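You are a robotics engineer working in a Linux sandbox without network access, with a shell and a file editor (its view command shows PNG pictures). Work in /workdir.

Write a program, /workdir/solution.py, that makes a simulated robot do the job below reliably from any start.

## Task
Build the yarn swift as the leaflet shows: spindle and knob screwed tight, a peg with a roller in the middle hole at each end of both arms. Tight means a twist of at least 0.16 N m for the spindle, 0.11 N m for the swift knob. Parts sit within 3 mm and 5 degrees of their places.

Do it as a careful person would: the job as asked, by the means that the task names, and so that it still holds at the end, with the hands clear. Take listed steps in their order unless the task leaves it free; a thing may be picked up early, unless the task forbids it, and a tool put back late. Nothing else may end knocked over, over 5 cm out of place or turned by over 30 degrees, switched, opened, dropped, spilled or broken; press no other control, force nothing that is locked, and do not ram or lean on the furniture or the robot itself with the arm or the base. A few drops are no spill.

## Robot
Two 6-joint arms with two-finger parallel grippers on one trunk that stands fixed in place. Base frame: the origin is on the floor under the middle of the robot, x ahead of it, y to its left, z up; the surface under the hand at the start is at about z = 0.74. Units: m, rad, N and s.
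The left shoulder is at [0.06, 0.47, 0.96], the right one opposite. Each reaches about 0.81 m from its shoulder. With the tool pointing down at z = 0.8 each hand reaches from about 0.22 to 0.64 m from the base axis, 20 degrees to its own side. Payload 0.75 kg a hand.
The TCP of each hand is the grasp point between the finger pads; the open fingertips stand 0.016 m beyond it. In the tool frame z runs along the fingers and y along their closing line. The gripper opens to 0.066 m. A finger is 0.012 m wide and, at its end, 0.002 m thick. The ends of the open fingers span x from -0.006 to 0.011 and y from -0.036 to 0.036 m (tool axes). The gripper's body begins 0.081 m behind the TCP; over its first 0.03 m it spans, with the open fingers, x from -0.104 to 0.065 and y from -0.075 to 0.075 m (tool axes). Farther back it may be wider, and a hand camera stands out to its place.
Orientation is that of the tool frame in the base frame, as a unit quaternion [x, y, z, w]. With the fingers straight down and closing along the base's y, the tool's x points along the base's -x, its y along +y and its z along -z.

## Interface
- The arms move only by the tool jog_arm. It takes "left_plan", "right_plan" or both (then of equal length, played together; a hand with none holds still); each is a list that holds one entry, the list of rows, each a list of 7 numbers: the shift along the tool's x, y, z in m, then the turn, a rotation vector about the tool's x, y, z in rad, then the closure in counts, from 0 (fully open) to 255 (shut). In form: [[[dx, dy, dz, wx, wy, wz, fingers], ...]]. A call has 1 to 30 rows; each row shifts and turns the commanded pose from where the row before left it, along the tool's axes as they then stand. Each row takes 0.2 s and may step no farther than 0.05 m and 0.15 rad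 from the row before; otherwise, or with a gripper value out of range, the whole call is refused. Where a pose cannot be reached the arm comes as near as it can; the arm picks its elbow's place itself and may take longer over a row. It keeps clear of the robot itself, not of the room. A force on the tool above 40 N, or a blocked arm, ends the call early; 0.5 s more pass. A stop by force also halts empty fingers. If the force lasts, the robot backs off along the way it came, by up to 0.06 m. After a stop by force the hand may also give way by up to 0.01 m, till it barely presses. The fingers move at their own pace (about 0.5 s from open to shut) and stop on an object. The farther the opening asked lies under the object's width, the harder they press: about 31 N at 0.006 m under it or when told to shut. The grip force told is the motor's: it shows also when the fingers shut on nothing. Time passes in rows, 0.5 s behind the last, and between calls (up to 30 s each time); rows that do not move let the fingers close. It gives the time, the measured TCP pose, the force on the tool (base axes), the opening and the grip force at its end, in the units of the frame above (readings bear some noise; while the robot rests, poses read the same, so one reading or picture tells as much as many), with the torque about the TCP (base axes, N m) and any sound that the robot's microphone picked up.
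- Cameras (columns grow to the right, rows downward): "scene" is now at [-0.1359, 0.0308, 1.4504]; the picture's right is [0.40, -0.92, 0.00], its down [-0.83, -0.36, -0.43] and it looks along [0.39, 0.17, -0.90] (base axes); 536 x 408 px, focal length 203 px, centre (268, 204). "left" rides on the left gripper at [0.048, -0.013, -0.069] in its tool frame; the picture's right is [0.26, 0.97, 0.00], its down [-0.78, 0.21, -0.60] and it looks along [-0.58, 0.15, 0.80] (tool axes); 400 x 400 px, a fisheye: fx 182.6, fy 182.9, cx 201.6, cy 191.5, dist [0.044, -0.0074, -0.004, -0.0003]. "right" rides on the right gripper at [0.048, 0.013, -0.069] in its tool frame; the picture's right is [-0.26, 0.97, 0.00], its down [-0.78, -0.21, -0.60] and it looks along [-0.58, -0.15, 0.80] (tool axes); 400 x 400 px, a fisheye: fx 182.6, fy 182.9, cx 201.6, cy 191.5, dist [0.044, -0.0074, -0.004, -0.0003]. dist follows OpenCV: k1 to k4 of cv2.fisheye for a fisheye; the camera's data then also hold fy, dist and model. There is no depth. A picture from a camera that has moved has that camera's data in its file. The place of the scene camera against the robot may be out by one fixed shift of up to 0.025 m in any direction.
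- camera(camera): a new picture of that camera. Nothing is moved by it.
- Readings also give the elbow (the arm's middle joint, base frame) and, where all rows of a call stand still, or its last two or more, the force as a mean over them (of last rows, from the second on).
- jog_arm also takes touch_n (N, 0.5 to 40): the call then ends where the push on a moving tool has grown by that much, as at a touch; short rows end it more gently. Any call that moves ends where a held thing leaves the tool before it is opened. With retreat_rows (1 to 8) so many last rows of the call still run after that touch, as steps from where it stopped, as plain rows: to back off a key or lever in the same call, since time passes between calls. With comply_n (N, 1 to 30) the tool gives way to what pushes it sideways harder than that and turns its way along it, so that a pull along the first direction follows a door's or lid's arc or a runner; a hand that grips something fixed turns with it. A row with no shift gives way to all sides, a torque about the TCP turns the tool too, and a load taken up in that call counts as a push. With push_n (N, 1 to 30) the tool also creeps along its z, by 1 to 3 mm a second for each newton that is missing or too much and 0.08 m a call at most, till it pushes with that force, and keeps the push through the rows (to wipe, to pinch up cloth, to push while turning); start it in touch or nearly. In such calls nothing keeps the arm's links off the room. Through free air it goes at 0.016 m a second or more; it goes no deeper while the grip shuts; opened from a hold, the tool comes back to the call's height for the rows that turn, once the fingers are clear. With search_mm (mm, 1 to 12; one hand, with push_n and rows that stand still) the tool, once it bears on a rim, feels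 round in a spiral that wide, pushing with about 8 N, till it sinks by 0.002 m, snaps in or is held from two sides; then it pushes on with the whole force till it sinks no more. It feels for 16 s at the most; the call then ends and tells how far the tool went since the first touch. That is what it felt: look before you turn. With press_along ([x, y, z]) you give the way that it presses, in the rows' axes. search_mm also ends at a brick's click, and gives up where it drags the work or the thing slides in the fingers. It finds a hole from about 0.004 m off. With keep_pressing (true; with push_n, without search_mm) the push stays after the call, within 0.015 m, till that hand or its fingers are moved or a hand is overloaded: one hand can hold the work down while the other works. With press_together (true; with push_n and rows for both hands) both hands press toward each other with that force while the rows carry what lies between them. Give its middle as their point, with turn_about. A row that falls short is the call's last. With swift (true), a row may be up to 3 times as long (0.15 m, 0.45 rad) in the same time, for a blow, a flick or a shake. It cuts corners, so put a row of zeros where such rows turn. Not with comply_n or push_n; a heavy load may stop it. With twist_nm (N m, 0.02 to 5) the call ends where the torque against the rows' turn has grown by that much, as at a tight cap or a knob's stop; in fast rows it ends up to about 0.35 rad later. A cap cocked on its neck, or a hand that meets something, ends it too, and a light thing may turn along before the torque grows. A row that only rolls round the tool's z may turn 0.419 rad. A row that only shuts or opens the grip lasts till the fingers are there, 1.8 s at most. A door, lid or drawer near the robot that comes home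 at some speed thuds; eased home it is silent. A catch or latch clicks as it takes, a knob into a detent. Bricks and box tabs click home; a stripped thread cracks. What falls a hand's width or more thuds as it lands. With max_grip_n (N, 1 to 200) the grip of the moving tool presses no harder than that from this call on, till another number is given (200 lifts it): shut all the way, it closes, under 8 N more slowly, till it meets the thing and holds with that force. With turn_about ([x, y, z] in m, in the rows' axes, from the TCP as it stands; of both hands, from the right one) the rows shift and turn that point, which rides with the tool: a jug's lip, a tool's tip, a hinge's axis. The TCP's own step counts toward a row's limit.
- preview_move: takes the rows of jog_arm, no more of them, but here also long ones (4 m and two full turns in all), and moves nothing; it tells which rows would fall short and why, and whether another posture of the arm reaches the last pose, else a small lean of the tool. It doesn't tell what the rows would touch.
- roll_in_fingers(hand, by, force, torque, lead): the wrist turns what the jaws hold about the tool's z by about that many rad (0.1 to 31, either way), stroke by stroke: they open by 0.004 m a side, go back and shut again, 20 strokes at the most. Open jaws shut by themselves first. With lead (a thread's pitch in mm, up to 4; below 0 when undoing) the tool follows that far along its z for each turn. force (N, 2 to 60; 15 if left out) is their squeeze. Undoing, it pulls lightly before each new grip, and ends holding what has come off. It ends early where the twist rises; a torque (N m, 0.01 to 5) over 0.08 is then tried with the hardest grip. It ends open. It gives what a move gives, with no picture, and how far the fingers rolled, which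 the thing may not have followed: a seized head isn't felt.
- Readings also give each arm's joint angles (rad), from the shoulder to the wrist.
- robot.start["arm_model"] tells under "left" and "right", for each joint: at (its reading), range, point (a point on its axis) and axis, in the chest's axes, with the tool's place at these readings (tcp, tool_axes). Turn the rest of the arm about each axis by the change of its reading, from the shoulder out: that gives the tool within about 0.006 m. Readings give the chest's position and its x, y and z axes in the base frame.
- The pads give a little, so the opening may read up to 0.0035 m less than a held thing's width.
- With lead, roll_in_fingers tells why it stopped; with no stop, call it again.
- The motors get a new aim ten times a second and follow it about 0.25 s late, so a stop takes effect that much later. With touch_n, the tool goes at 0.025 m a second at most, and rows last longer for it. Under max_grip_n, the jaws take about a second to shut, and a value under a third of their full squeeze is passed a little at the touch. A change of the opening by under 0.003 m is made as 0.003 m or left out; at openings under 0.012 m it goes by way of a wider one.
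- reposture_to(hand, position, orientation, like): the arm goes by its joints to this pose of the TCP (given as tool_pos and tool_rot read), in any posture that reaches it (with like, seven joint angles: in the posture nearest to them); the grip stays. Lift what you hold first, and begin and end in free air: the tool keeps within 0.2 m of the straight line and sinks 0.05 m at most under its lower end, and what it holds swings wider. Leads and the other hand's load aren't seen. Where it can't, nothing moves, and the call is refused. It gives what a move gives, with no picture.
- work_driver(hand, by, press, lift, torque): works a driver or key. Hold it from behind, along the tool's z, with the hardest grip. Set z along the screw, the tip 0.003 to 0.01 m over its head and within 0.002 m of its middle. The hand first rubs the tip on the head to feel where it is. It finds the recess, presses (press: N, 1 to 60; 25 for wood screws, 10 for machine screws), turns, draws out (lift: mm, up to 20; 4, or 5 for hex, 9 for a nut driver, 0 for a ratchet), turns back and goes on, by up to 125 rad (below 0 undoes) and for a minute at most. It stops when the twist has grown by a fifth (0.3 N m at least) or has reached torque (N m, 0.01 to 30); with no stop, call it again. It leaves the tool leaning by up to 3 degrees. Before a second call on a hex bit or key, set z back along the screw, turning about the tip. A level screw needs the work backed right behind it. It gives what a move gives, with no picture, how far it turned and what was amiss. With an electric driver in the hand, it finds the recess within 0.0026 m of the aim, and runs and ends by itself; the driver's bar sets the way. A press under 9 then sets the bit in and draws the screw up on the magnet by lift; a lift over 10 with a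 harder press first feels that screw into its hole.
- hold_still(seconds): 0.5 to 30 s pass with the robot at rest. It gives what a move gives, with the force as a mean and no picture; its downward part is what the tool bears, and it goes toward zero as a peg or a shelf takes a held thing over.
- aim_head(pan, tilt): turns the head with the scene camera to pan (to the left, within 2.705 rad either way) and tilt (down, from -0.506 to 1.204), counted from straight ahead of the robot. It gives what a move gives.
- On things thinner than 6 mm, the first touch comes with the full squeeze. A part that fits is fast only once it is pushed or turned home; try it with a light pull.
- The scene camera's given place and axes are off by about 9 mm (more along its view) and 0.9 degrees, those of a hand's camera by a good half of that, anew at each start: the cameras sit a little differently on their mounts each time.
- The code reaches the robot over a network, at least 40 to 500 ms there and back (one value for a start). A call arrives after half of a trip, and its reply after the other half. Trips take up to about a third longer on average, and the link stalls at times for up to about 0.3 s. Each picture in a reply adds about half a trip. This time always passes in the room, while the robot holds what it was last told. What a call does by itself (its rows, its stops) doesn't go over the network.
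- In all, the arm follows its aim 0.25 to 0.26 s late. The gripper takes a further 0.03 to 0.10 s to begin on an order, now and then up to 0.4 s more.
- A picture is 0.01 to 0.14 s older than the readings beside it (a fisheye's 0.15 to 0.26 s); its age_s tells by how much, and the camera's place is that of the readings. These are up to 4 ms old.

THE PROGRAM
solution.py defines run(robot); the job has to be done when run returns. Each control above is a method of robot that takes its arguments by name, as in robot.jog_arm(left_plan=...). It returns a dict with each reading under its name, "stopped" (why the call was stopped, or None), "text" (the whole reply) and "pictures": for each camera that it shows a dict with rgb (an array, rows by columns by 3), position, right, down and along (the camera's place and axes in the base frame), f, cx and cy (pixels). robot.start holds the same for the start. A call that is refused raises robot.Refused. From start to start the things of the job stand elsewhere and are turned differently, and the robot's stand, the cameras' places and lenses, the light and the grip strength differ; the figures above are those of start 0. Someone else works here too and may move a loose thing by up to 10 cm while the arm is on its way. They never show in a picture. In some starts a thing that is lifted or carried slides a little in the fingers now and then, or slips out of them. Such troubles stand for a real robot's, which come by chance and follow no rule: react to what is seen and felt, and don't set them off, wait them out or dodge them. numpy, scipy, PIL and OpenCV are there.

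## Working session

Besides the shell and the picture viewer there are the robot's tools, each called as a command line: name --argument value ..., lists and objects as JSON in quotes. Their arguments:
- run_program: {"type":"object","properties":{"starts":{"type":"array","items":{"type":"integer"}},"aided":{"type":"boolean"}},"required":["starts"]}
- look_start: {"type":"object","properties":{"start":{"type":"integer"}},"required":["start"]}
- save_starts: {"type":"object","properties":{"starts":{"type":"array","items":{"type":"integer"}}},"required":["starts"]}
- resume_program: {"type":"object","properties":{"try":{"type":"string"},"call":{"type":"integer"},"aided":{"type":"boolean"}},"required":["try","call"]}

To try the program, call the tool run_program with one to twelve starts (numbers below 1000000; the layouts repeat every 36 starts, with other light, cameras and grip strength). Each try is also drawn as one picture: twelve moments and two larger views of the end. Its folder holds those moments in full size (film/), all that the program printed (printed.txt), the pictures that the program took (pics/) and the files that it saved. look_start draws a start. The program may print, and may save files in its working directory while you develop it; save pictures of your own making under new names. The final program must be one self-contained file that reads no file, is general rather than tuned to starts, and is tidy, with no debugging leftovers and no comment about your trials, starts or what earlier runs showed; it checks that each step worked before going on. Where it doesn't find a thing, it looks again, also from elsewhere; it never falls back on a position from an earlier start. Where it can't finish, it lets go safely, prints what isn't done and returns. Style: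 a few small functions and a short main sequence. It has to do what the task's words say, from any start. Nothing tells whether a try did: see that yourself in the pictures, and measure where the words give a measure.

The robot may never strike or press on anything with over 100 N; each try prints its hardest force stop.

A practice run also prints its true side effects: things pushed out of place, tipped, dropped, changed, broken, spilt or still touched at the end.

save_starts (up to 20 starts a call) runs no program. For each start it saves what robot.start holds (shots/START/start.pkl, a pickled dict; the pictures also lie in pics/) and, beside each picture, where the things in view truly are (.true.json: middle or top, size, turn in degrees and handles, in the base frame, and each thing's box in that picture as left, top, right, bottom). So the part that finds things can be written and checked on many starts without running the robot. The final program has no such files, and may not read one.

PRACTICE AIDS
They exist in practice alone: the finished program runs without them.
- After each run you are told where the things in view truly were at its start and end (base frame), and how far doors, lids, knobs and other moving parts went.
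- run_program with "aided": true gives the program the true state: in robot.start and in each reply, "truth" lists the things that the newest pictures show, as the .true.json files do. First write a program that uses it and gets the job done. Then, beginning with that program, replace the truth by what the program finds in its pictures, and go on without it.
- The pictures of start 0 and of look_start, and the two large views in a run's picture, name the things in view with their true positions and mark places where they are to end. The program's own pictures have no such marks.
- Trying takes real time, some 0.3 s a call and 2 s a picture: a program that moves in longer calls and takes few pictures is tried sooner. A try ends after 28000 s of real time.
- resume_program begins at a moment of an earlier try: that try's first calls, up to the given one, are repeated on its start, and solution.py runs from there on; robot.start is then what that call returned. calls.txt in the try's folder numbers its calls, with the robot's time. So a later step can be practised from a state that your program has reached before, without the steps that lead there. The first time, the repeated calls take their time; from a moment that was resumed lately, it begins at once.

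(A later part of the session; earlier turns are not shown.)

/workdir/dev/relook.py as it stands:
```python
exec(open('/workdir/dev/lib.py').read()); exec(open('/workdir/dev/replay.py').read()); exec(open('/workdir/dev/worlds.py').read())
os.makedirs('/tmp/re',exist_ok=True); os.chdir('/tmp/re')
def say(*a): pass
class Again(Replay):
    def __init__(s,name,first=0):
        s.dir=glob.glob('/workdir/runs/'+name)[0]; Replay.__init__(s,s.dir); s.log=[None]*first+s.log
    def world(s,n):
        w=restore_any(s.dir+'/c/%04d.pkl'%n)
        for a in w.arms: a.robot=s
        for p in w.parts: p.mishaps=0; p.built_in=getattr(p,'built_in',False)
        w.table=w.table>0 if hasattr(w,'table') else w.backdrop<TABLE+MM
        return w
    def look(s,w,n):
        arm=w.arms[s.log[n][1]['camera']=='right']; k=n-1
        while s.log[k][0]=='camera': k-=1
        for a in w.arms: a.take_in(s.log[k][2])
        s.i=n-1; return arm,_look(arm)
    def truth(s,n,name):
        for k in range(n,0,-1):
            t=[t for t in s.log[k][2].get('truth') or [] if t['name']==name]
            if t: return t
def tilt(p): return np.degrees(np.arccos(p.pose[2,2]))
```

View /workdir/view/tables1.png

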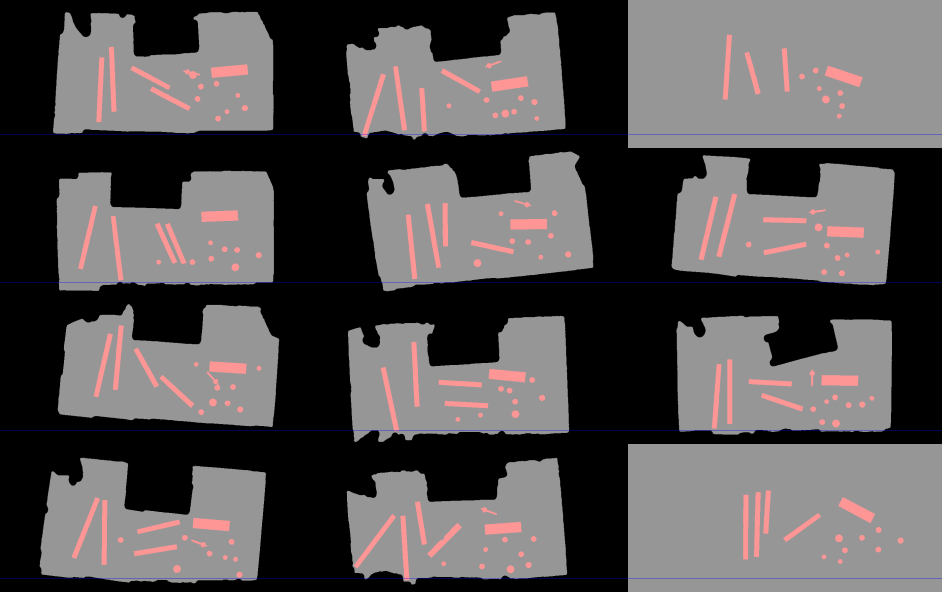

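```bash
cd /workdir && wc -l src/*.py && ls old runs | tail -40 && cat dev/mk.sh dev/final.sh
```

```text
   107 src/a_geometry.py
   134 src/b_parts.py
   204 src/c_vision.py
   189 src/d_filter.py
   209 src/e_arm.py
   210 src/f_plan.py
   199 src/g_find.py
   506 src/h_skills.py
   275 src/i_work.py
   111 src/j_main.py
  2144 total
052_start2025
052_start2027
053_start2025
054_start2027
055_start2022
056_start2065
056_start2070
056_start2071
056_start2074
056_start2083
056_start2084
056_start2085
056_start2087
057_start3024
057_start3027
057_start3029
057_start3033
057_start3036
057_start3038
057_start3040
057_start3044
057_start3047
057_start3054
058_start3040
059_start2065
059_start2070
059_start2083
059_start3040
060_start3601
060_start3604
060_start3607
060_start3610
060_start3613
060_start3616
060_start3619
060_start3622
060_start3625
060_start3628
060_start3631
060_start3634
#!/bin/bash
# dev build: sources + harness + given experiment
cd /workdir; (echo "import os; os.environ['OPENBLAS_NUM_THREADS']='1'"; cat src/*.py dev/harness.py "$@") > solution.py; python3 -c "import ast;ast.parse(open('solution.py').read())"
#!/bin/bash
# final build: sources without dev lines
cd /workdir; cat src/*.py | grep -v '#dev$' > solution.py; python3 -c "import ast;ast.parse(open('solution.py').read())"; grep -nE '\b(say|DEV|note|checkpoint|mm|near_truth)\(' solution.py; wc solution.py
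```

```bash
cd /workdir && cat src/f_*.py
```

```text
# ---------------------------------------------------------------- room to move

CELL, CORNER, GRID = 2 * MM, np.array([-.1, -.9]), (1050, 550)
DOWN = turned(Y, np.pi)


def cells(points):
    return ((points[..., :2] - CORNER) / CELL).round().astype(int).clip(0, np.array(GRID[::-1]) - 1)


def disc(radius):
    return cv2.getStructuringElement(cv2.MORPH_ELLIPSE, (2 * round(radius / CELL) + 1,) * 2)


def heights_of(bodies):
    """A map of how high these bodies stand."""
    heights = np.full(GRID, TABLE, np.float32)
    solids = [apply(body.pose, solid.corners) for body in bodies for solid in body.solids]
    for corners in sorted(solids, key=lambda corners: corners[:, 2].max()):
        cv2.fillConvexPoly(heights, cv2.convexHull(cells(corners).astype(np.int32)), corners[:, 2].max())
    return heights


class Relief:
    """The heights of all that stands in the way of a hand."""

    def __init__(self, world, but=(), more=()):
        self.widened = {0: np.maximum(world.backdrop, heights_of([PLATE, MOUNTS, *world.known(but), *more]))}

    def room(self, points, margin):
        """How far the lowest of these points is above all that stands within the margin."""
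        if margin not in self.widened:
            self.widened[margin] = cv2.dilate(self.widened[0], disc(margin))
        column, row = np.moveaxis(cells(points), -1, 0)
        return (points[..., 2] - self.widened[margin][row, column]).min(-1)

    def bare_under(self, body, poses, margin):
        """Whether the table is free under a body in each of these poses."""
        points = apply(poses, lattice(body.low, body.high, .02))
        return self.room(points * (1, 1, 0) + (TABLE + MM) * Z, margin) > 0


def lattice(low, high, spacing):
    counts = np.ceil(np.subtract(high, low) / spacing).astype(int) + 1
    return np.array(list(itertools.product(*map(np.linspace, low, high, counts))))


def finger_points(opening):
    ends = np.array([solid.corners for solid in fingers(opening)]).reshape(2, 2, 2, 2, 3)
    along, across = np.array([0, .06, .13, .2, .3, .42, .55, .7, .85, 1, 1.15]), np.linspace(0, 1, 5)
    return np.einsum("ai,bj,faybk->fyijk", [1 - along, along], [1 - across, across], ends).reshape(-1, 3)


# Points on the hand's rail, camera, bracket and wrist.
HOUSING = np.vstack([lattice((-38, -82, -110), (35, 82, -76), (19, 19, 40)), lattice((35, -32, -90), (68, 32, -66), (19, 19, 40)),
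                     lattice((-112, -34, -132), (-38, 34, -92), (19, 19, 40)), lattice((-45, -45, -240), (45, 45, -150), 45)]) * MM


def way_to(arm, goal, obstacles=()):
    """Joint angles that take the hand up, over all that is in the way, and down to a pose; none if it is blocked."""
    load, start = arm.load, arm.pose
    relief = Relief(arm.world, load.family() if load else (), obstacles)
    points = np.vstack([HOUSING, finger_points(arm.opening)[::4]])
    if load:
        points = np.vstack([points, apply(load.local, lattice(load.low, load.high, .03))])
    elbow = np.clip(min(arm.joints[2], arm.joints_for(goal)[2]), LOWEST[2], .7)
    unsure = any(part.missing for part in arm.world.parts)
    detours = [(.5, 0), *itertools.product((.5, .25, .75), (-.06, .06, -.12))]  # where along the way it bows, and how far
    for margin, level, (where, bow) in itertools.product((.02, .004), np.arange(.9 if unsure else .78, 1.1, .02), detours):
        tops = [raised(pose, max(0, level - pose[2, 3])) for pose in (start, goal)]
        first, last = arm.joints_for(np.array(tops), elbow).clip(LOWEST, HIGHEST)
        middle = backward(arm.side, frame(bow * X) @ forward(arm.side, first + where * (last - first))[0], elbow)
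        steps = max(abs(last - first).max() / .12, norm(gap(*tops)[:3]) / .03) * (1 + 4 * abs(where - .5))
        share = np.linspace(0, 1, int(steps) + 2)[:, None]
        across = (first + share * (last - first) + share * (1 - share) * (4 * middle - 2 * (first + last))).clip(LOWEST, HIGHEST)
        if relief.room(apply(arm.pose_at(across), points), margin).min() > .018:
            up, down = (arm.joints_for(between(*ends, .025), elbow) for ends in ((start, tops[0]), (tops[1], goal)))
            return np.vstack([up, across[1:], down]).clip(LOWEST, HIGHEST)
    return []


def travel(arm, goal):
    if not len(way := way_to(arm, goal)):
        raise Trouble("no free way for the hand")
    arm.run(way)


# ---------------------------------------------------------------- choosing grasps

TIP = np.array([3.5, 0, 16.9]) * MM
PITCHES = np.array([0, *[sign * angle for angle in (10, 20, 28, 35, 45, 55, 65, 78, 90, 102, 115, 125, 135, 150, 165)
                         for sign in (1, -1)], 180]) * DEG
NEVER = 1e3


class Hold:
    """Where the pads take a part, how far the fingertips go beyond, its width there, and the prices of some pitches."""

    def __init__(self, along, height, bite, width, prices=((0, 0),), roll=0):
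        self.point, self.bite, self.width = np.array([along, 0, height]) * MM, bite * MM, width * MM
        self.prices, self.roll = np.interp(PITCHES / DEG, *zip(*prices))[:, None], rot(roll * DEG * X)


HARD_TO_SEE = (-102, 2), (-90, 0), (-20, 0), (10, .5), (90, .5), (102, 2)
BY_THE_STUB = Hold(0, 8, 4, 8, ((-102, 1.2), (-101, NEVER), (101, NEVER), (102, 1.2)))
FROM_THE_SIDES = [Hold(33, 10, 0, 20, ((-90, NEVER), (-89, 0), (89, 0), (90, NEVER)), roll) for roll in (90, -90)]
HOLDS = {
    **dict.fromkeys(BARS, [Hold(33, 10, 5, 28), *FROM_THE_SIDES]), SPINDLE: [Hold(0, 26, 6, 28), BY_THE_STUB],
    SLEEVE: [Hold(0, 10, 6, 26)], THRUST: [Hold(0, 5, 4, 44)], WASHER: [Hold(0, 5, 4, 26)], KNOB: [Hold(0, 9, 6, 34)],
    PEG: [Hold(0, 58, 7, 10, HARD_TO_SEE)], ROLLER: [Hold(0, 49, 9, 32, HARD_TO_SEE)], RACK: [Hold(0, 18, 8, 60)]}


def twins(part, pose):
    """The poses in which the part looks and fits the same."""
    if part.kind in OBLONG:
        return pose @ turned(Z, [0, np.pi] if part.kind in BARS else [0])
    level = np.arctan2(pose[2, 1], pose[2, 0]) if abs(pose[2, 2]) < .7 else 0
    poses = pose @ turned(Z, level + np.arange(24) * 15 * DEG)
    return poses if part.kind in (SPINDLE, KNOB) else np.vstack([poses, poses @ raised(DOWN, part.high[2])])


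def tool_on(hold, poses, pitch):
    """The tool's poses for holding a part that has these poses, drawn back so that the fingertips clear the table."""
    tools = poses @ frame(hold.point, hold.roll) @ turned(Y, pitch) @ DOWN @ frame(hold.bite * Z - TIP)
    tips = np.vstack([solid.corners[:4] for solid in fingers(hold.width + 10 * MM)])
    low = (TABLE + MM - apply(tools, tips)[..., 2].min(-1)) / np.maximum(-tools[..., 2, 2], .1)
    return tools @ frame(np.multiply.outer(low.clip(0, hold.bite), -Z))


def strain(arm, tools, opening, relief):
    """How awkward these poses of the tool are: tilted, near a joint's limit or close to things."""
    cost, some = np.full(tools.shape[:-2], NEVER), tools[..., 2, 2] < -.3
    some[some] = leeway(backward(arm.side, tools[some])) > -.1
    if some.any():
        joints = arm.joints_for(tools[some])
        lifted = arm.joints_for(raised(tools[some], .09))
        free = np.min([leeway(joints), (joints[:, 2] - LOWEST[2]) / 2.5, (lifted[:, 2] - LOWEST[2]) / 2 + .04], 0)
        cost[some] = (2 * np.arccos(-tools[some, 2, 2].clip(-1, 1)) ** 2 + .03 * joints[:, 5] ** 2
                      + np.interp(free, (.02, .07, .3), (5, 1, 0), left=NEVER))
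    tips = finger_points(opening)
    for points, beside, below, price in ((tips, 0, -3, NEVER), (HOUSING, 4, 0, NEVER), (tips, 2, 0, 4), (HOUSING, 10, 4, 4),
                                         (tips, 6, 0, .6), (HOUSING, 20, 12, .6), (tips, 10, 0, .3)):
        some = cost < NEVER
        cost[some] += price * (relief.room(apply(tools[some], points), beside * MM) < below * MM)
    return cost


def holds(part, pose, relief):
    """The strain of holding a part in this pose, for each arm, each hold at each pitch, and each twin pose."""
    poses = twins(part, pose)
    return np.hstack([[strain(arm, tool_on(hold, poses, PITCHES[:, None]), hold.width + 14 * MM, relief) + hold.prices
                       for arm in part.world.arms] for hold in HOLDS[part.kind]])


def resting(part, spot, yaw=0., lying=False):
    """The pose of a part on the table with its middle over this spot; lying counts the quarter turns from upright."""
    crosswise = at(0, 90 if lying and part.kind in BARS else 0)
    pose = turned(Z, yaw) @ turned(Y, (98 if part.kind == SPINDLE else 90) * DEG * lying) @ crosswise
    corners = apply(pose, np.vstack([solid.corners for solid in part.solids]))
    return frame([*(spot[:2] - apply(pose, (part.low + part.high) / 2)[:2]), TABLE - corners[:, 2].min()]) @ pose


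def free_places(part, relief, middle, count, yaw=0., lying=False):
    """Poses of a part on bare table, well apart, near this middle and if possible with room around."""
    spots = lattice((.24, -.45), (.58, .85), .012)
    poses = frame(np.c_[spots, np.zeros(len(spots))]) @ resting(part, np.zeros(2), yaw, lying)
    cost, found = norm((spots - middle[:2]) * [.6, 1], axis=1), []
    for margin, price in ((.01, NEVER), (.02, .06), (.035, .04)):
        cost[cost < NEVER] += price * ~relief.bare_under(part, poses[cost < NEVER], margin)
    while len(found) < count and cost.min() < NEVER:
        found.append(poses[cost.argmin()])
        cost[norm(spots - spots[cost.argmin()], axis=1) < .06] = NEVER
    return found


def stopovers(part, relief):
    """Poses on the table in which a part could be set down and taken anew; a bar on its side is tilted so that it tips upright."""
    stands = part.kind not in (SPINDLE, PEG)
    lies = (part.pose[2, 2] < .8 or not stands) * (.45 if part.kind in BARS else 1)
    on_its_head, stops = part.kind == KNOB and part.pose[2, 2] < -.7, []
    for middle in np.array([(.32, 0), (.36, .45), (.36, -.25)]):
        stops += free_places(part, relief, middle, stands * (4 if middle[1] else 7), lying=2 * on_its_head)
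        for yaw in np.arange(8 if lies or part.kind in OBLONG else 0) * np.pi / 4:
            stops += free_places(part, relief, middle, 2, yaw, lies)
    return stops


def route(part, goal, without=()):
    """The easiest way to bring a part to a goal, if need be setting it down to change hand or grasp.

    Gives the strain and the first leg: the arm, the hold, the tool's pose on the part and the stopover, if any.
    """
    world = part.world
    relief = Relief(world, but=[*part.family(), *without])
    first, last = holds(part, part.pose, relief), holds(part, goal, relief).min(2)
    first += world.random.random(first.shape) * max(part.mishaps - 1, 0)  # what keeps failing is tried another way
    stops = [None] + (stopovers(part, relief) if (first.min(2) + last).min() > 2 else [])
    ends = [last] + [holds(part, stop, relief).min(2) + .7 for stop in stops[1:]]
    ends = np.array(ends)
    onward = np.r_[0, [NEVER] * (len(ends) - 1)]
    for _ in range(2):
        onward = np.minimum(onward, ((ends[:, None] + ends).min((2, 3)) + onward).min(1))
    total = first + (ends + onward[:, None, None])[..., None]
    stop, arm, way, twin = np.unravel_index(total.argmin(), total.shape)
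    hold, pitch = HOLDS[part.kind][way // len(PITCHES)], PITCHES[way % len(PITCHES)]
    grasp = inv(part.pose) @ tool_on(hold, twins(part, part.pose)[twin], pitch)
    say('route', part.kind, total.min(), 'stop', stop, world.arms[arm].name, 'pitch', pitch / DEG, 'width', hold.width / MM)  #dev
    return total.min(), world.arms[arm], hold, grasp, stops[stop]
```

```bash
cd /workdir && cat src/g_*.py; cat dev/refind.py; cat /tmp/t5.py
```

```text
# ---------------------------------------------------------------- finding parts

STRIDE = 3 * MM  # of the maps in which parts are sought


def unexplained(view, bodies, strewn=False):
    """A mask of the pixels that show neither the robot nor one of these bodies.

    If things may be strewn on the wide ones, it takes in what has another hue than they have, or is narrow and bright.
    """
    pixels = np.mgrid[:400:2, :400:2].T.reshape(-1, 2) + .5
    _, owner, colour = cast(view, pixels, [*bodies, PLATE, *view.hands])
    seen = cv2.resize(view.image, (200, 200))
    ridges = cv2.dilate(cv2.morphologyEx(np.log(seen[..., 2] + .05), cv2.MORPH_TOPHAT, np.ones((5, 5))), np.ones((2, 2)))
    odd = (norm(unit(seen.reshape(-1, 3)) - unit(view.looks(colour)), axis=2).min(0) > .12) | (ridges.ravel() > .15)
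    wide = [number for number, body in enumerate(bodies) if strewn and body.kind in OBLONG]
    clear = view.inside(pixels) & ((owner < 0) | odd & np.isin(owner, wide))
    return cv2.resize(clear.reshape(200, 200).astype(np.float32), (400, 400))


def footprints(part, pose):
    """Masks, seen from above, of a part's first solid, of all of it and of a band around it."""
    half = int(norm(part.high - part.low) / 2 / STRIDE) + 6
    masks = np.zeros((len(part.solids), 2 * half + 1, 2 * half + 1), np.float32)
    for mask, solid in zip(masks, part.solids):
        corners = (apply(pose, solid.corners)[:, :2] * .95 / STRIDE + half).round().astype(np.int32)
        cv2.fillConvexPoly(mask, cv2.convexHull(corners), 1)
    whole = masks.max(0)
    return masks[0], whole, cv2.dilate(whole, disc(5 * CELL)) - cv2.dilate(whole, disc(2 * CELL))


def sightings(view, part, clear, needed):
    """Poses on the table, the likeliest first, where a patch of the part's colour has its size."""
    colour, bare = part.solids[0].colour[:3], bareness(view.image)
    hue_leeway = .07 + .25 * norm(unit(colour) - unit(np.ones(3)))
    coloured = np.max([resemblance(view.image, look, hue_leeway, .48) for look in view.looks(colour)], 0)
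    uneven = cv2.morphologyEx(np.log(view.image.mean(2) + .05), cv2.MORPH_GRADIENT, np.ones((3, 3)))
    layers = np.dstack([coloured, 1 - bare * np.interp(uneven, (.08, .2), (1, 0)), bare]) * clear[..., None]
    layers[..., 1:] += .5 - .5 * clear[..., None]
    ground = view.camera.pose[:2, 3] + STRIDE * np.mgrid[-150:151, -150:151].T
    near = norm(ground - view.camera.pose[:2, 3], axis=2) < .3
    poses = []
    for lying, yaws in postures(part):
        top = apply(resting(part, np.zeros(2), 0., lying), part.solids[0].corners)[:, 2].max() - lying % 2 * part.high[1]
        maps, found = view.sample(view.project(np.dstack([ground, np.full(near.shape, top)])), layers), []
        maps[..., 0] *= part.world.is_table(ground)
        for yaw in yaws:
            masks = footprints(part, resting(part, np.zeros(2), yaw, lying))
            if maps[..., 0].sum() < .5 * masks[0].sum():
                break
            score = near * np.prod([cv2.filter2D(maps[..., k], -1, mask / mask.sum()) for k, mask in enumerate(masks)], 0)
            for _ in range(2):
                spot = ground.reshape(-1, 2)[score.argmax()]
                found.append((score.max(), resting(part, spot, yaw, lying)))
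                score[norm(ground - spot, axis=2) < .03] = 0
        found.sort(key=lambda sighting: -sighting[0])
        DEV.scores = [round(float(s), 2) for s, _ in found[:3]]  #dev
        poses += [pose for score, pose in found[:3] if score > needed]
    return poses


def postures(part):
    """The ways in which a part can rest: upright, on its side or upside down, with the headings that look different."""
    if part.kind not in (SPINDLE, PEG):
        yield 0, np.arange(0, 180 if part.kind in OBLONG else 1, 4) * DEG
    if part.kind == SPINDLE or part.handled and part.kind != RACK:
        yield 1, np.arange(0, 360, 4 if part.kind in BARS else 15) * DEG
    if part.kind == KNOB and part.handled:
        yield 2, [0.]


def distinctness(view, part, others):
    """How far (0 to 1) the picture has the part's colours within its outline and bare table around it."""
    corners = view.project(apply(part.pose, lattice(part.low, part.high, .05))).round().astype(int)
    (left, top), (right, bottom) = (corners.min(0) - 8).clip(0, 390), (corners.max(0) + 8).clip(10, 400)
    pixels = np.mgrid[left:right, top:bottom].T
    _, owner, colour = cast(view, np.vstack(pixels), [part, *others, PLATE, *view.hands])
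    owner = np.where(view.inside(pixels), owner.reshape(pixels.shape[:2]), 99)
    seen, own = view.sample(pixels), (owner == 0).astype(np.uint8)
    core = cv2.distanceTransform(own, cv2.DIST_L2, 3).clip(1, 2) - 1
    band = (cv2.distanceTransform(1 - own, cv2.DIST_L2, 3) < 6) & (owner != 0)
    open_ = band & (cv2.distanceTransform((owner < 0).astype(np.uint8), cv2.DIST_L2, 3) > 2)
    hidden = band & (owner > len(others)) & (part.kind not in OBLONG)
    alike = norm(unit(seen) - unit(view.looks(colour.reshape(seen.shape))), axis=3).min(0) < .14
    within = (core * alike * (1 - resemblance(seen, np.full(3, .9), .04, .3))).sum() / (core.sum() + 1)
    around = ((bareness(seen) * open_).sum() + 20) / (open_.sum() + .5 * hidden.sum() + 20)
    DEV.shares = np.round([within, around], 2).tolist()  #dev
    return min(within, around)


def free_holes(rack, parts):
    """The places in the peg block in which none of these parts stands."""
    return [at(4, 0, x) for x in RACK_HOLES
            if all(norm(gap(rack.pose @ at(4, 0, x), part.pose)[:3]) > .01 for part in parts if part is not rack)]


def propped(part, pose, eye, relief):
    """Lets a part sink along the line of sight toward a pose, tipping lengthwise, until it rests on other things."""
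    centre, length = apply(pose, (part.low + part.high) / 2), pose[:3, np.argmax(part.high - part.low)]
    points = apply(pose, np.vstack([solid.edges[::5, 0] for solid in part.solids] + [solid.corners for solid in part.solids])) - centre
    points = np.vstack([points, np.linspace(points, points[::-1], 6).reshape(-1, 3)[::7] * (part.kind in (SPINDLE, PEG))])
    tips = rot(np.outer(np.sinh(np.linspace(-4, 4, 31)) * DEG, unit(np.cross(length, Z))))
    rest = pose
    for height in np.arange(.11, 0, -.002):
        middle = centre + (eye - centre) * height / (eye - centre)[2]
        room = relief.room(apply(frame(middle, tips), points), 0)
        if room.max() < -MM:
            return rest
        rest = frame(middle, tips[room.argmax()]) @ frame(-centre) @ pose
    return None


def whereabouts(view, part, others, needed):
    """Where a part may be, and how surely: on the table, about its seat, propped on other parts, or in the block."""
    world, seat = part.world, part.seat
    poses = sightings(view, part, unexplained(view, others, part.handled), needed - (.3 if part.kind in (*OBLONG, SPINDLE) else .4))
    for pose in poses:
        yield None, pose, ON_TABLE * 4 if pose[2, 2] > .7 or part.kind in BARS else spread(4, 4, 4, 4, 4, 8)
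    if part.handled and seat and seat.parent and not part.built_in:
        for share, lean in ((0, 3), (.45, 3), (.9, 14)):
            yield seat.parent, seat.over(seat.pose, share * seat.entry), spread(1, 1, 6, lean, lean, 3)
    relief = Relief(world, but=world.known(but=others))
    for pose in poses * part.handled:
        if (pose := propped(part, pose, view.camera.pose[:3, 3], relief)) is not None:
            yield None, pose, spread(4, 4, 4, 8, 8, 6)
    rack = world.all(RACK)[0]
    if part.kind in (PEG, SPINDLE) and rack.shown and not rack.missing:
        for hole in free_holes(rack, others):
            yield rack, rack.pose @ hole, spread(.2, .2, .2, .7, .7, 0)


def spot(view, part, needed):
    """Seeks a part in the picture, and takes its place from there if outline and colours fit."""
    world = part.world
    others = [other for other in world.known(but=part.family()) if not other.missing]
    for parent, pose, doubt in whereabouts(view, part, others, needed):
        memory = world.memory()
        part.put(parent, pose, doubt)
        if parent is None:
            part.tie_to(view.camera)
        DEV.shares = None  #dev
        fits = part in world.fit(view, [part], needed - .15 * (part.kind in OBLONG))
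        plain = part.shown > 15 or parent and not part.handled
        confirmed = fits and plain and (parent or distinctness(view, part, others) > needed)
        if fits: say('SPOT', part.kind, DEV.scores, part.shown, part.found, (part.centre / MM).round(), DEV.shares, confirmed)  #dev
        if confirmed:
            for member in part.family():
                member.missing = part.kind == RACK and member is not part
            return
        world.recall(memory)


LOOKALIKES = {KNOB: OBLONG, SPINDLE: (ROLLER, RACK), PEG: (RACK, PALE)}


def spot_missing(view, world, needed):
    """Seeks the parts that are missing or fit badly, the large ones first, but none while one that looks like it is missing."""
    for part in sorted(world.parts, key=lambda part: -np.prod(part.high - part.low) * (part.kind not in LOOKALIKES)):
        doubtful = part.missing or part.shown > 25 and part.found < .6 and not part.handled
        if doubtful and not any(other.missing and other.kind in LOOKALIKES.get(part.kind, ()) for other in world.parts):
            spot(view, part, needed)


def tell_apart(view, pair):
    """Weighs which of two bars of one length has its notch up, and swaps their names if need be."""
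    world = pair[0].world
    for part, other in (pair, pair[::-1]):
        for sign, solids in ((1, part.solids), (-1, other.solids)):
            edges = outline(view, [Body(solids, part.pose)], world.known(but=[part]))
            edges = edges[abs(edges["local"][:, 0]) < .02]
            if len(edges) and part.found > .5 and not (part.missing or part.handled):
                part.votes += sign * edges["weight"] @ (match(view, edges, edges["pixel"], 1)[1] - .5)
    say('VOTES', [round(float(part.votes)) for part in pair], pair[0].kind)  #dev
    if pair[0].votes + pair[1].votes < 0 and not any(part.parent for part in pair):
        for part, kind in zip(pair, [part.kind for part in pair[::-1]]):
            part.kind, part.solids, part.votes = kind, SHAPES[kind], -part.votes


def map_table(view, world):
    """Notes where the table is bare; what else stands on it counts as high, and the wide leaflet as a steep ramp."""
    ground = np.dstack([CORNER + CELL * np.mgrid[:GRID[1], :GRID[0]].T, np.full(GRID, TABLE)])
    near = norm(ground - view.camera.pose[:3, 3], axis=2) < .6
    world.bare += near * view.sample(view.project(ground), bareness(view.image) * unexplained(view, []))
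    bare = cv2.morphologyEx((world.bare > .9).astype(np.uint8), cv2.MORPH_OPEN, disc(8 * MM))
    bare |= cv2.dilate((heights_of(world.known()) > TABLE + MM).astype(np.uint8), disc(8 * MM))
    bare = cv2.morphologyEx(bare, cv2.MORPH_CLOSE, disc(.02))
    rim = max(cv2.findContours(bare, cv2.RETR_EXTERNAL, cv2.CHAIN_APPROX_SIMPLE)[0], key=cv2.contourArea)
    table = cv2.fillConvexPoly(np.zeros_like(bare), cv2.convexHull(rim), 1)
    standing = cv2.morphologyEx(table & ~bare, cv2.MORPH_OPEN, disc(.02)) * (ground[..., 0] > .4)
    narrow = cv2.distanceTransform(standing, cv2.DIST_L2, 5) * CELL < .07
    leaflet = (standing > 0) & (cv2.distanceTransform(narrow.astype(np.uint8), cv2.DIST_L2, 5) * CELL < .11)
    heights = .2 * standing
    if leaflet.any():
        depths = ground[leaflet] @ (rot(np.outer(np.arange(-45, 46) * DEG, Z)) @ X).T
        depths -= depths.min(0)
        heights[leaflet] = (.02 + 2.2 * depths[:, depths.mean(0).argmin()]).clip(0, .31)
    world.backdrop = (TABLE + heights + 2 * MM * (1 - (table & bare))).astype(np.float32)


exec(open('/workdir/dev/relook.py').read())
import re
# refind.py run_start:call:kind[:looks] : replays the search after a drop
def refind(run,n0,kind,looks=6,verbose=False):
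    global say
    A=Again(run); ns=[i for i in range(n0+1,len(A.log)) if A.log[i][0]=='camera' and A.log[i][1]['camera']!='scene'][:looks]; out=[]
    w0=A.world(ns[0]-1); k=next(i for i,p in enumerate(w0.parts) if p.kind==kind and p.missing and p.handled); old=w0.parts[k]
    for n in ns:
        w=A.world(n-1); p=w.parts[k]
        if p.parent in w.arms or w.arms[A.log[n][1]['camera']=='right'].opening<.06: break
        p.put(None,old.pose,ON_TABLE); p.missing=True; say=lambda *a: verbose and a[0]=='SPOT' and print('  ',n,*a)
        arm,_=A.look(w,n); t=time.process_time(); spot_missing(arm.view,w,.7); t=time.process_time()-t
        if p.missing: out.append('-'); continue
        ts=A.truth(n,kind); tr=min(ts,key=lambda t:norm(t['centre']-p.centre)); e=norm(tr['centre']-p.centre)/MM; d=min(abs(tilt(p)-tr['tilt']),abs(180-tilt(p)-tr['tilt']))
        out.append('%s%.0fmm/%.0f°'%('!' if e>20 or d>25 else '',e,d))
    print(run[-4:],n0,kind,' '.join(out),'cpu %.1f'%t,flush=True)
if __name__=='__main__':
    for a in sys.argv[1:]:
        if ':' in a:
            r,n,kind,*l=a.split(':'); refind('*'+r,int(n),kind.replace('_',' '),*map(int,l))
        else:
            for m in re.finditer(r'\[(\d+) \d+\] DROPPED (?:rolled )?([a-z ]+) \d',open(glob.glob('/workdir/runs/*'+a)[0]+'/log.txt').read()):
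                try: refind('*'+a,int(m[1]),m[2])
                except (StopIteration,UnboundLocalError): pass
__name__='x'
exec(open('/workdir/dev/refind.py').read())
ims=[]
for run,n0 in (('*60_start3604',184),('*60_start3601',159),('*60_start3619',171)):
    A=Again(run); ns=[i for i in range(n0+1,len(A.log)) if A.log[i][0]=='camera' and A.log[i][1]['camera']!='scene'][:2]
    for n in ns:
        w=A.world(n-1); p=w.all(SPINDLE)[0]; arm,_=A.look(w,n); view=arm.view; others=[o for o in w.known(but=[p]) if not o.missing]
        tr=A.truth(n,SPINDLE)[0]; clear=unexplained(view,others,True); poses=sightings(view,p,clear,.1); rel=Relief(w,but=[p]); out=[]
        c=view.project(np.array(tr['centre'])).round().astype(int).clip(50,350); im=np.hstack([cv2.resize(x[c[1]-50:c[1]+50,c[0]-50:c[0]+50],(300,300),interpolation=cv2.INTER_CUBIC) for x in (DEV.rgb[...,::-1],(DEV.rgb[...,::-1]*clear[...,None]).astype(np.uint8))]).copy()
        for pose in poses:
            q=propped(p,pose,view.camera.pose[:3,3],rel); q=pose if q is None else q
            a,b=((view.project(apply(q,np.array([[0,0,.026],[0,0,.104]])))-c+50)*3).astype(int).tolist(); cv2.line(im,a,b,(0,0,255))
            m=w.memory(); p.put(None,q,spread(4,4,4,8,8,6)); p.tie_to(view.camera); w.fit(view,[p],.3); out.append('%.0f° %.0f/%.2f d%.2f'%(tilt(p),p.shown,p.found,distinctness(view,p,others))); w.recall(m)
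        print(run,n,DEV.scores,out); ims.append(im)
cv2.imwrite('/workdir/view/sp3.png',np.vstack([np.hstack(ims[i:i+2]) for i in (0,2,4)]))
```

```bash
cd /workdir && cat src/c_*.py src/j_*.py
```

```text
# ---------------------------------------------------------------- pictures

TINT = np.eye(3) - 1 / 6  # counts a change of hue twice as much as one of brightness
SHADOW = .82  # the table's brightness right beside a thing
HAND_SHADOW = .62  # the shade of any face between the fingers


class View:
    """A picture of a fisheye hand camera."""

    def __init__(self, picture, camera, hands):
        self.image = cv2.GaussianBlur(picture["rgb"].astype(np.float32), (0, 0), .6)
        self.camera, self.hands, self.white = camera, hands, 255
        self.focal = np.array([picture["f"], picture["fy"]])
        self.middle = np.array([picture["cx"], picture["cy"]])
        self.angles = np.linspace(0, 1.45, 500)
        self.radii = self.angles * np.polyval([*picture["dist"][::-1], 1], self.angles ** 2)

    def project(self, points):
        p = apply(inv(self.camera.pose), points)
        r = np.hypot(p[..., 0], p[..., 1]) + 1e-12
        scale = np.interp(np.arctan2(r, p[..., 2]), self.angles, self.radii) / r
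        return self.middle + self.focal * p[..., :2] * scale[..., None]

    def rays(self, pixels):
        p = (pixels - self.middle) / self.focal
        r = norm(p, axis=-1, keepdims=True) + 1e-12
        angle, pose = np.interp(r, self.radii, self.angles), self.camera.pose
        return pose[:3, 3], np.concatenate([np.sin(angle) * p / r, np.cos(angle)], -1) @ pose[:3, :3].T

    def on_plane(self, pixels, z):
        eye, rays = self.rays(pixels)
        return eye + rays * (z - eye[2]) / np.minimum(rays[..., 2:], -.01)

    def sample(self, pixels, image=None):
        image = self.image if image is None else image.astype(np.float32)
        return cv2.remap(image, pixels.astype(np.float32), None, cv2.INTER_LINEAR)

    def inside(self, pixels):
        return norm(pixels - self.middle, axis=-1) < 186

    def looks(self, colour):
        """How a colour comes out, without and with some glare on it."""
        return [np.minimum(colour + glare * np.array(COLOURS["white"][:3]) * colour[..., 1:2], self.white) for glare in (0, .16)]


def resemblance(colours, colour, hue_leeway, light_leeway):
    """How much, from 0 to 1, these colours look like that one."""
    hue = norm(unit(colours) - unit(colour), axis=-1)
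    light = np.log(norm(colours, axis=-1) / norm(colour) + 1e-3)
    return np.exp(-(hue / hue_leeway) ** 4 - (light / light_leeway) ** 4)


def bareness(colours):
    return resemblance(colours, np.full(3, SHADOW), .065, .7)


def enter(planes, eye, rays):
    """Where rays enter a convex body: whether, how far from the eye and through which face."""
    slope = planes[:, :3] @ rays.T
    reach = -(planes[:, :3] @ eye + planes[:, 3])[:, None] / (slope + 1e-15)
    front = np.where(slope < 0, reach, -9)
    near, far = front.max(0), np.where(slope < 0, 9, reach).min(0)
    return (near < far) & (far > 0), near, front


def cast(view, pixels, bodies):
    """What these pixels should show: depth, number of the body (-1: the table) and colour."""
    eye, rays = view.rays(pixels)
    depth, owner, colour = np.full(len(rays), 9.), np.full(len(rays), -1), np.ones_like(rays)
    shade, beyond_hole = np.ones(len(rays)), np.zeros(len(rays), bool)
    for number, body in enumerate(bodies):
        pose = body.pose
        start, along = (eye - pose[:3, 3]) @ pose[:3, :3], rays @ pose[:3, :3]
        some = np.flatnonzero(enter(body.bounds, start, along)[0])
        for solid in body.solids[::-1]:  # its bores come first, and take their rays from the rest
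            if not len(some):
                break
            if isinstance(solid, Bore):
                reach = (solid.ends[:, 2:] - start[2]) / along[some, 2]
                out, hit = norm(start + reach[..., None] * along[some] - solid.ends[:, None], axis=2) < solid.radius + .1 * MM
                hit &= along[some, 2] < 0
                near, up, tested, some = reach[0], np.ones(len(some)), some, some[~hit]
                if solid.through and body.parent is view.camera.parent:
                    beyond_hole[tested], hit = hit & out, hit & ~out
            else:
                hit, near, front = enter(solid.planes, start, along[some])
                up, tested = (solid.planes[:, :3] @ pose[2, :3])[front.argmax(0)].clip(-.4, 1), some
            hit &= (near < depth[tested]) & (near > 0)
            depth[tested[hit]], owner[tested[hit]], colour[tested[hit]] = near[hit], number, solid.colour[:3]
            shade[tested[hit]] = solid.colour[3] + (1 - solid.colour[3]) * up[hit]
    from_hand = norm(eye + depth[:, None] * rays - view.camera.parent.pose[:3, 3], axis=1)
    shade += (HAND_SHADOW - shade) * np.interp(from_hand, (.018, .06), (.9, 0))
    shade[beyond_hole & (owner >= 0)] *= .45
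    return depth, owner, np.minimum(colour * shade[:, None], view.white)


EDGE = np.dtype([("local", float, 3), ("point", float, 3), ("step", float, 3), ("owner", int), ("long", bool),
                 ("shiny", bool), ("pixel", float, 2), ("normal", float, 2), ("mean", float, 3),
                 ("contrast", float, 3), ("weight", float), ("crease", bool), ("sure", bool), ("vague", bool)])


def contours(body, number, eye):
    """The points on a body's rims and creases that face the eye."""
    pose, found = body.pose, []
    for solid in body.solids:
        points, steps, one, other = solid.edges.transpose(1, 0, 2)
        sight = (eye - pose[:3, 3]) @ pose[:3, :3] - points
        sees_one, sees_other = (sight * one).sum(1) > 0, (sight * other).sum(1) > 0
        keep = (sees_one != sees_other) | sees_one & ((one * other).sum(1) < .8)
        edges = np.zeros(keep.sum(), EDGE)
        edges["local"], edges["long"], edges["crease"] = points[keep], solid.long[keep], (sees_one & sees_other)[keep]
        edges["point"], edges["step"] = apply(pose, points[keep]), steps[keep] @ pose[:3, :3].T
        edges["owner"], edges["shiny"] = number, solid.shiny
        found.append(edges)
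    return np.concatenate(found)


def outline(view, bodies, others):
    """The edges of these bodies that the picture should show, with the contrast across each."""
    eye = view.camera.pose[:3, 3]
    edges = np.concatenate([contours(body, number, eye) for number, body in enumerate(bodies)])
    edges["pixel"] = view.project(edges["point"])
    tangent = view.project(edges["point"] + edges["step"]) - edges["pixel"]
    edges["normal"] = unit(tangent[:, ::-1] * [-1, 1])
    spaced = np.diff(np.cumsum(norm(tangent, axis=1).clip(0, 2)) // 2, prepend=0) > 0
    edges = edges[spaced & view.inside(edges["pixel"])]
    across = edges["pixel"] + np.array([0, .9, -.9, 2.3, -2.3])[:, None, None] * edges["normal"]
    free = (cast(view, np.vstack(across[[0, 3, 4]]), view.hands)[1].reshape(3, -1) < 0).all(0)
    edges, across = edges[free], across[:, free]
    depth, owner, colour = cast(view, np.vstack(across), [*bodies, *others, PLATE])
    colour[owner < 0] = SHADOW
    depth, owner, colour = depth.reshape(5, -1), owner.reshape(5, -1), colour.reshape(5, -1, 3)
    edges["mean"] = colour[1:].mean(0)
    edges["contrast"] = (colour[1::2] - colour[2::2]).mean(0) / edges["mean"] @ TINT
    size = norm(edges["contrast"], axis=1)
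    clutter = norm((colour[1:3] - colour[3:]) / edges["mean"] @ TINT, axis=2).sum(0)
    before_table = view.camera.world.is_table(view.on_plane(edges["pixel"], TABLE))
    edges["vague"] = edges["shiny"] | (owner[3:] < 0).any(0) & ~before_table  # there, any contrast will do
    edges["weight"] = np.where(edges["vague"], .5, (size / .4).clip(0, 1) ** 2 * size / (size + 1.5 * clutter + 1e-6))
    distance = norm(edges["point"] - eye, axis=1)
    edges["sure"] = ~edges["shiny"] | (distance < .16)  # from afar, glints on steel blur its edges
    plain = (depth[0] > distance - .7 * MM) & ~(edges["shiny"] & edges["crease"])
    return edges[plain & (owner[1:3] == edges["owner"]).any(0) & (edges["weight"] > .15)]


def likeness(edges, difference):
    """How strongly, and how well (0 to 1), colour differences across edges agree with those expected."""
    seen = difference / edges["mean"] @ TINT
    size = np.sqrt(np.einsum("...k,...k", seen, seen)) + 1e-6
    strength = np.where(edges["vague"], size, np.einsum("...k,...k", seen, unit(edges["contrast"])))
    enough = np.where(edges["vague"], .25, .5 * norm(edges["contrast"], axis=1))
    return strength, (strength / enough).clip(0, 1) * (strength / size) ** 2


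def match(view, edges, pixels, reach):
    """Looks across each edge for its place in the picture; gives those places and how good they are."""
    offsets = np.arange(-reach - 1.5, reach + 1.6, .5)
    profile = view.sample(pixels + offsets[:, None, None] * edges["normal"])
    strength, good = likeness(edges, profile[4:] - profile[:-4])
    before, here, after, offsets = strength[:-2], strength[1:-1], strength[2:], offsets[3:-3]
    good = good[1:-1] * (here >= before) * (here > after)
    merit = good * np.exp(-.5 * (offsets[:, None] / reach) ** 2) * (1 + .1 * here.clip(0, 2))
    best = merit.argmax(0), np.arange(len(edges))
    fine = .25 * ((before - after) / np.minimum(before - 2 * here + after, -1e-6))[best].clip(-1, 1)
    return pixels + (offsets[best[0]] + fine)[:, None] * edges["normal"], good[best] * (good[best] > .2)


def search(view, edges, guesses):
    """Anneals random guesses (body, guess, step) toward the steps that lay the edges best on the picture."""
    def moved(some, steps):
        steps = steps[some["owner"]].swapaxes(0, 1)
        return view.project(some["point"] + steps[..., :3] + np.cross(steps[..., 3:], some["point"]))

    some = np.concatenate([kind[::len(kind) // 50 + 1] for kind in (edges[edges["long"]], edges[~edges["long"]])])
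    doubt = np.std(moved(some, guesses[:, :50]) - some["pixel"])
    best, scale, count = np.zeros_like(guesses[:, :1]), 1., guesses.shape[1]
    while doubt * scale > 1.2:
        guesses = np.roll(guesses, 7, axis=1)
        steps = np.concatenate([best, best[:, np.arange(count) % best.shape[1]] + scale * guesses], 1)
        pixels, width = moved(some, steps), np.clip(doubt * scale / 2.5, 1.5, 4) * some["normal"]
        good = likeness(some, view.sample(pixels + width) - view.sample(pixels - width))[1]
        merit = good @ some["weight"] / some["weight"].sum()
        merit -= .006 * ((pixels - some["pixel"]) ** 2).mean((1, 2)) / doubt ** 2
        best, scale = steps[:, np.argsort(-merit)[:12]], scale * .5
    return moved(edges, best[:, :1])[0]


def slopes(view, edges):
    """How far each edge moves along its normal, in pixels, for a step about the origin."""
    pixels = view.project(edges["point"] + np.vstack([np.zeros(3), 1e-5 * np.eye(3)])[:, None])
    slope = ((pixels[1:] - pixels[0]) * edges["normal"]).sum(2).T / 1e-5
    return pixels[0], np.c_[slope, np.cross(edges["point"], slope)]


def share_found(body, edges, found):
    """The share of a body's outline that was found. Of a loose one, each kind of edge must fit, more so if it is sought."""
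    weight = edges["weight"] * edges["sure"] * ~edges["crease"]
    sorts = [edges["long"], ~edges["long"], edges["shiny"] & body.missing & (not body.parent)] * (not body.built_in)
    sorts = [weight * sort for sort in sorts if weight @ sort > 10] or [weight]
    shares = [sort @ (found * (1 + .5 * edges["shiny"])) / max(sort.sum(), 1e-6) for sort in sorts]
    return min(shares) if body.missing else np.sqrt(min(shares) * max(shares))


# ---------------------------------------------------------------- the job

def survey(world):
    """find the parts"""
    posts = list(POSTS)

    def attempt():
        while posts:
            map_table(look_from(world, *posts.pop(0)), world)
        return find_missing(world)

    for arm in world.arms:
        calibrate(arm)
    persist(world, attempt)
    world.table = world.backdrop < TABLE + MM
    block = world.all(RACK)[0]
    if sum(peg.local[0, 3] for peg in world.all(PEG)) < 0:
        block.turn_round()


def lay_cross(world):
    """lay the cross foot on the base"""
    base, foot = world.all(BASE) + world.all(FOOT)
    site = choose_site(base, foot)
    clear_site(world, site)
    bring(base, Seat(None, site))
    if base.pose[:3, 0] @ site[:3, 0] < 0:
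        base.turn_round()
    stack(foot, Notch(base, at(0, 90), 20))


def fit_spindle(world):
    """screw in the spindle"""
    base, spindle = world.all(BASE) + world.all(SPINDLE)
    bring(spindle, Seat(base, at(7), 10))
    screw_tight(world.arms[0], spindle, home=2, level=25, push=6, needed=.16)


def stack_arms(world):
    """put on the sleeve, the washers and the arms"""
    base, sleeve, thrust, pale, red, washer = (world.all(kind)[0] for kind in (BASE, SLEEVE, THRUST, PALE, RED, WASHER))
    stack(sleeve, Seat(base, at(36), 70))
    stack(thrust, Seat(base, at(56), 50))
    for part in [washer, *world.all(KNOB), *world.all(ROLLER)]:
        persist(world, lambda: find_missing(world))
        lay_ready(part, *built_before(part, base.pose))
    stack(pale, Seat(base, at(64), 42))
    if pale.local[0, 0] < 0:
        pale.turn_round()
    stack(red, Seat(pale, at(0, 90), 42))
    stack(washer, Seat(base, at(84), 22))


def fit_knob(world):
    """screw on the knob"""
    base, knob = world.all(BASE) + world.all(KNOB)
    bring(knob, Seat(base, at(101), 5))
    screw_tight(world.arms[0], knob, home=94, level=99, push=3, needed=.11)


def fit_pegs(world):
    """press in the pegs"""
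    pale, red = world.all(PALE) + world.all(RED)
    for quarter, peg in enumerate(sorted(world.all(PEG), key=lambda peg: norm(peg.centre - pale.centre))):
        turn_arms(world.arms[0], pale, -quarter * np.pi / 2)
        holes = [Hole(bar, x) for bar in (pale, red) for x in (-150, 150)]
        hole = max(holes, key=lambda hole: (inv(pale.parent.pose) @ hole.pose)[0, 3])
        persist(world, lambda: bring(peg, hole) or press(peg, hole), 4)


def fit_rollers(world):
    """put the rollers on the pegs"""
    pale, rollers = world.all(PALE)[0], world.all(ROLLER)
    for quarter in (3, 2, 1, 0):
        turn_arms(world.arms[0], pale, -quarter * np.pi / 2)
        peg = max(world.all(PEG), key=lambda peg: (inv(pale.parent.pose) @ peg.pose)[0, 3])
        seat = Seat(peg, at(20 - peg.local[2, 3] / MM), 69)
        roller = min(rollers, key=lambda roller: holds(roller, roller.pose, Relief(world, but=[roller])).min())
        bring(roller, seat)
        rollers.remove(roller)
    turn_arms(world.arms[0], pale, 0)


def stand_clear(world):
    """set down whatever is still held and take the hands away"""
    def attempt():
        for arm in world.arms:
            if arm.load:
                set_aside(arm)
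            park(arm)
        return True

    persist(world, attempt, 3)


STEPS = [survey, lay_cross, fit_spindle, stack_arms, fit_knob, fit_pegs, fit_rollers]


def run(robot):
    world, undone = World(), list(STEPS)
    for name in ("left", "right"):
        Arm(world, robot, name)
    try:
        try:
            while undone:
                undone[0](world)
                del undone[0]
        finally:
            stand_clear(world)
    except (Trouble, DeadEnd, robot.Refused) as reason:
        print(f"Stopped: {reason}. Not done:", "; ".join(step.__doc__ for step in undone or [stand_clear]))
```

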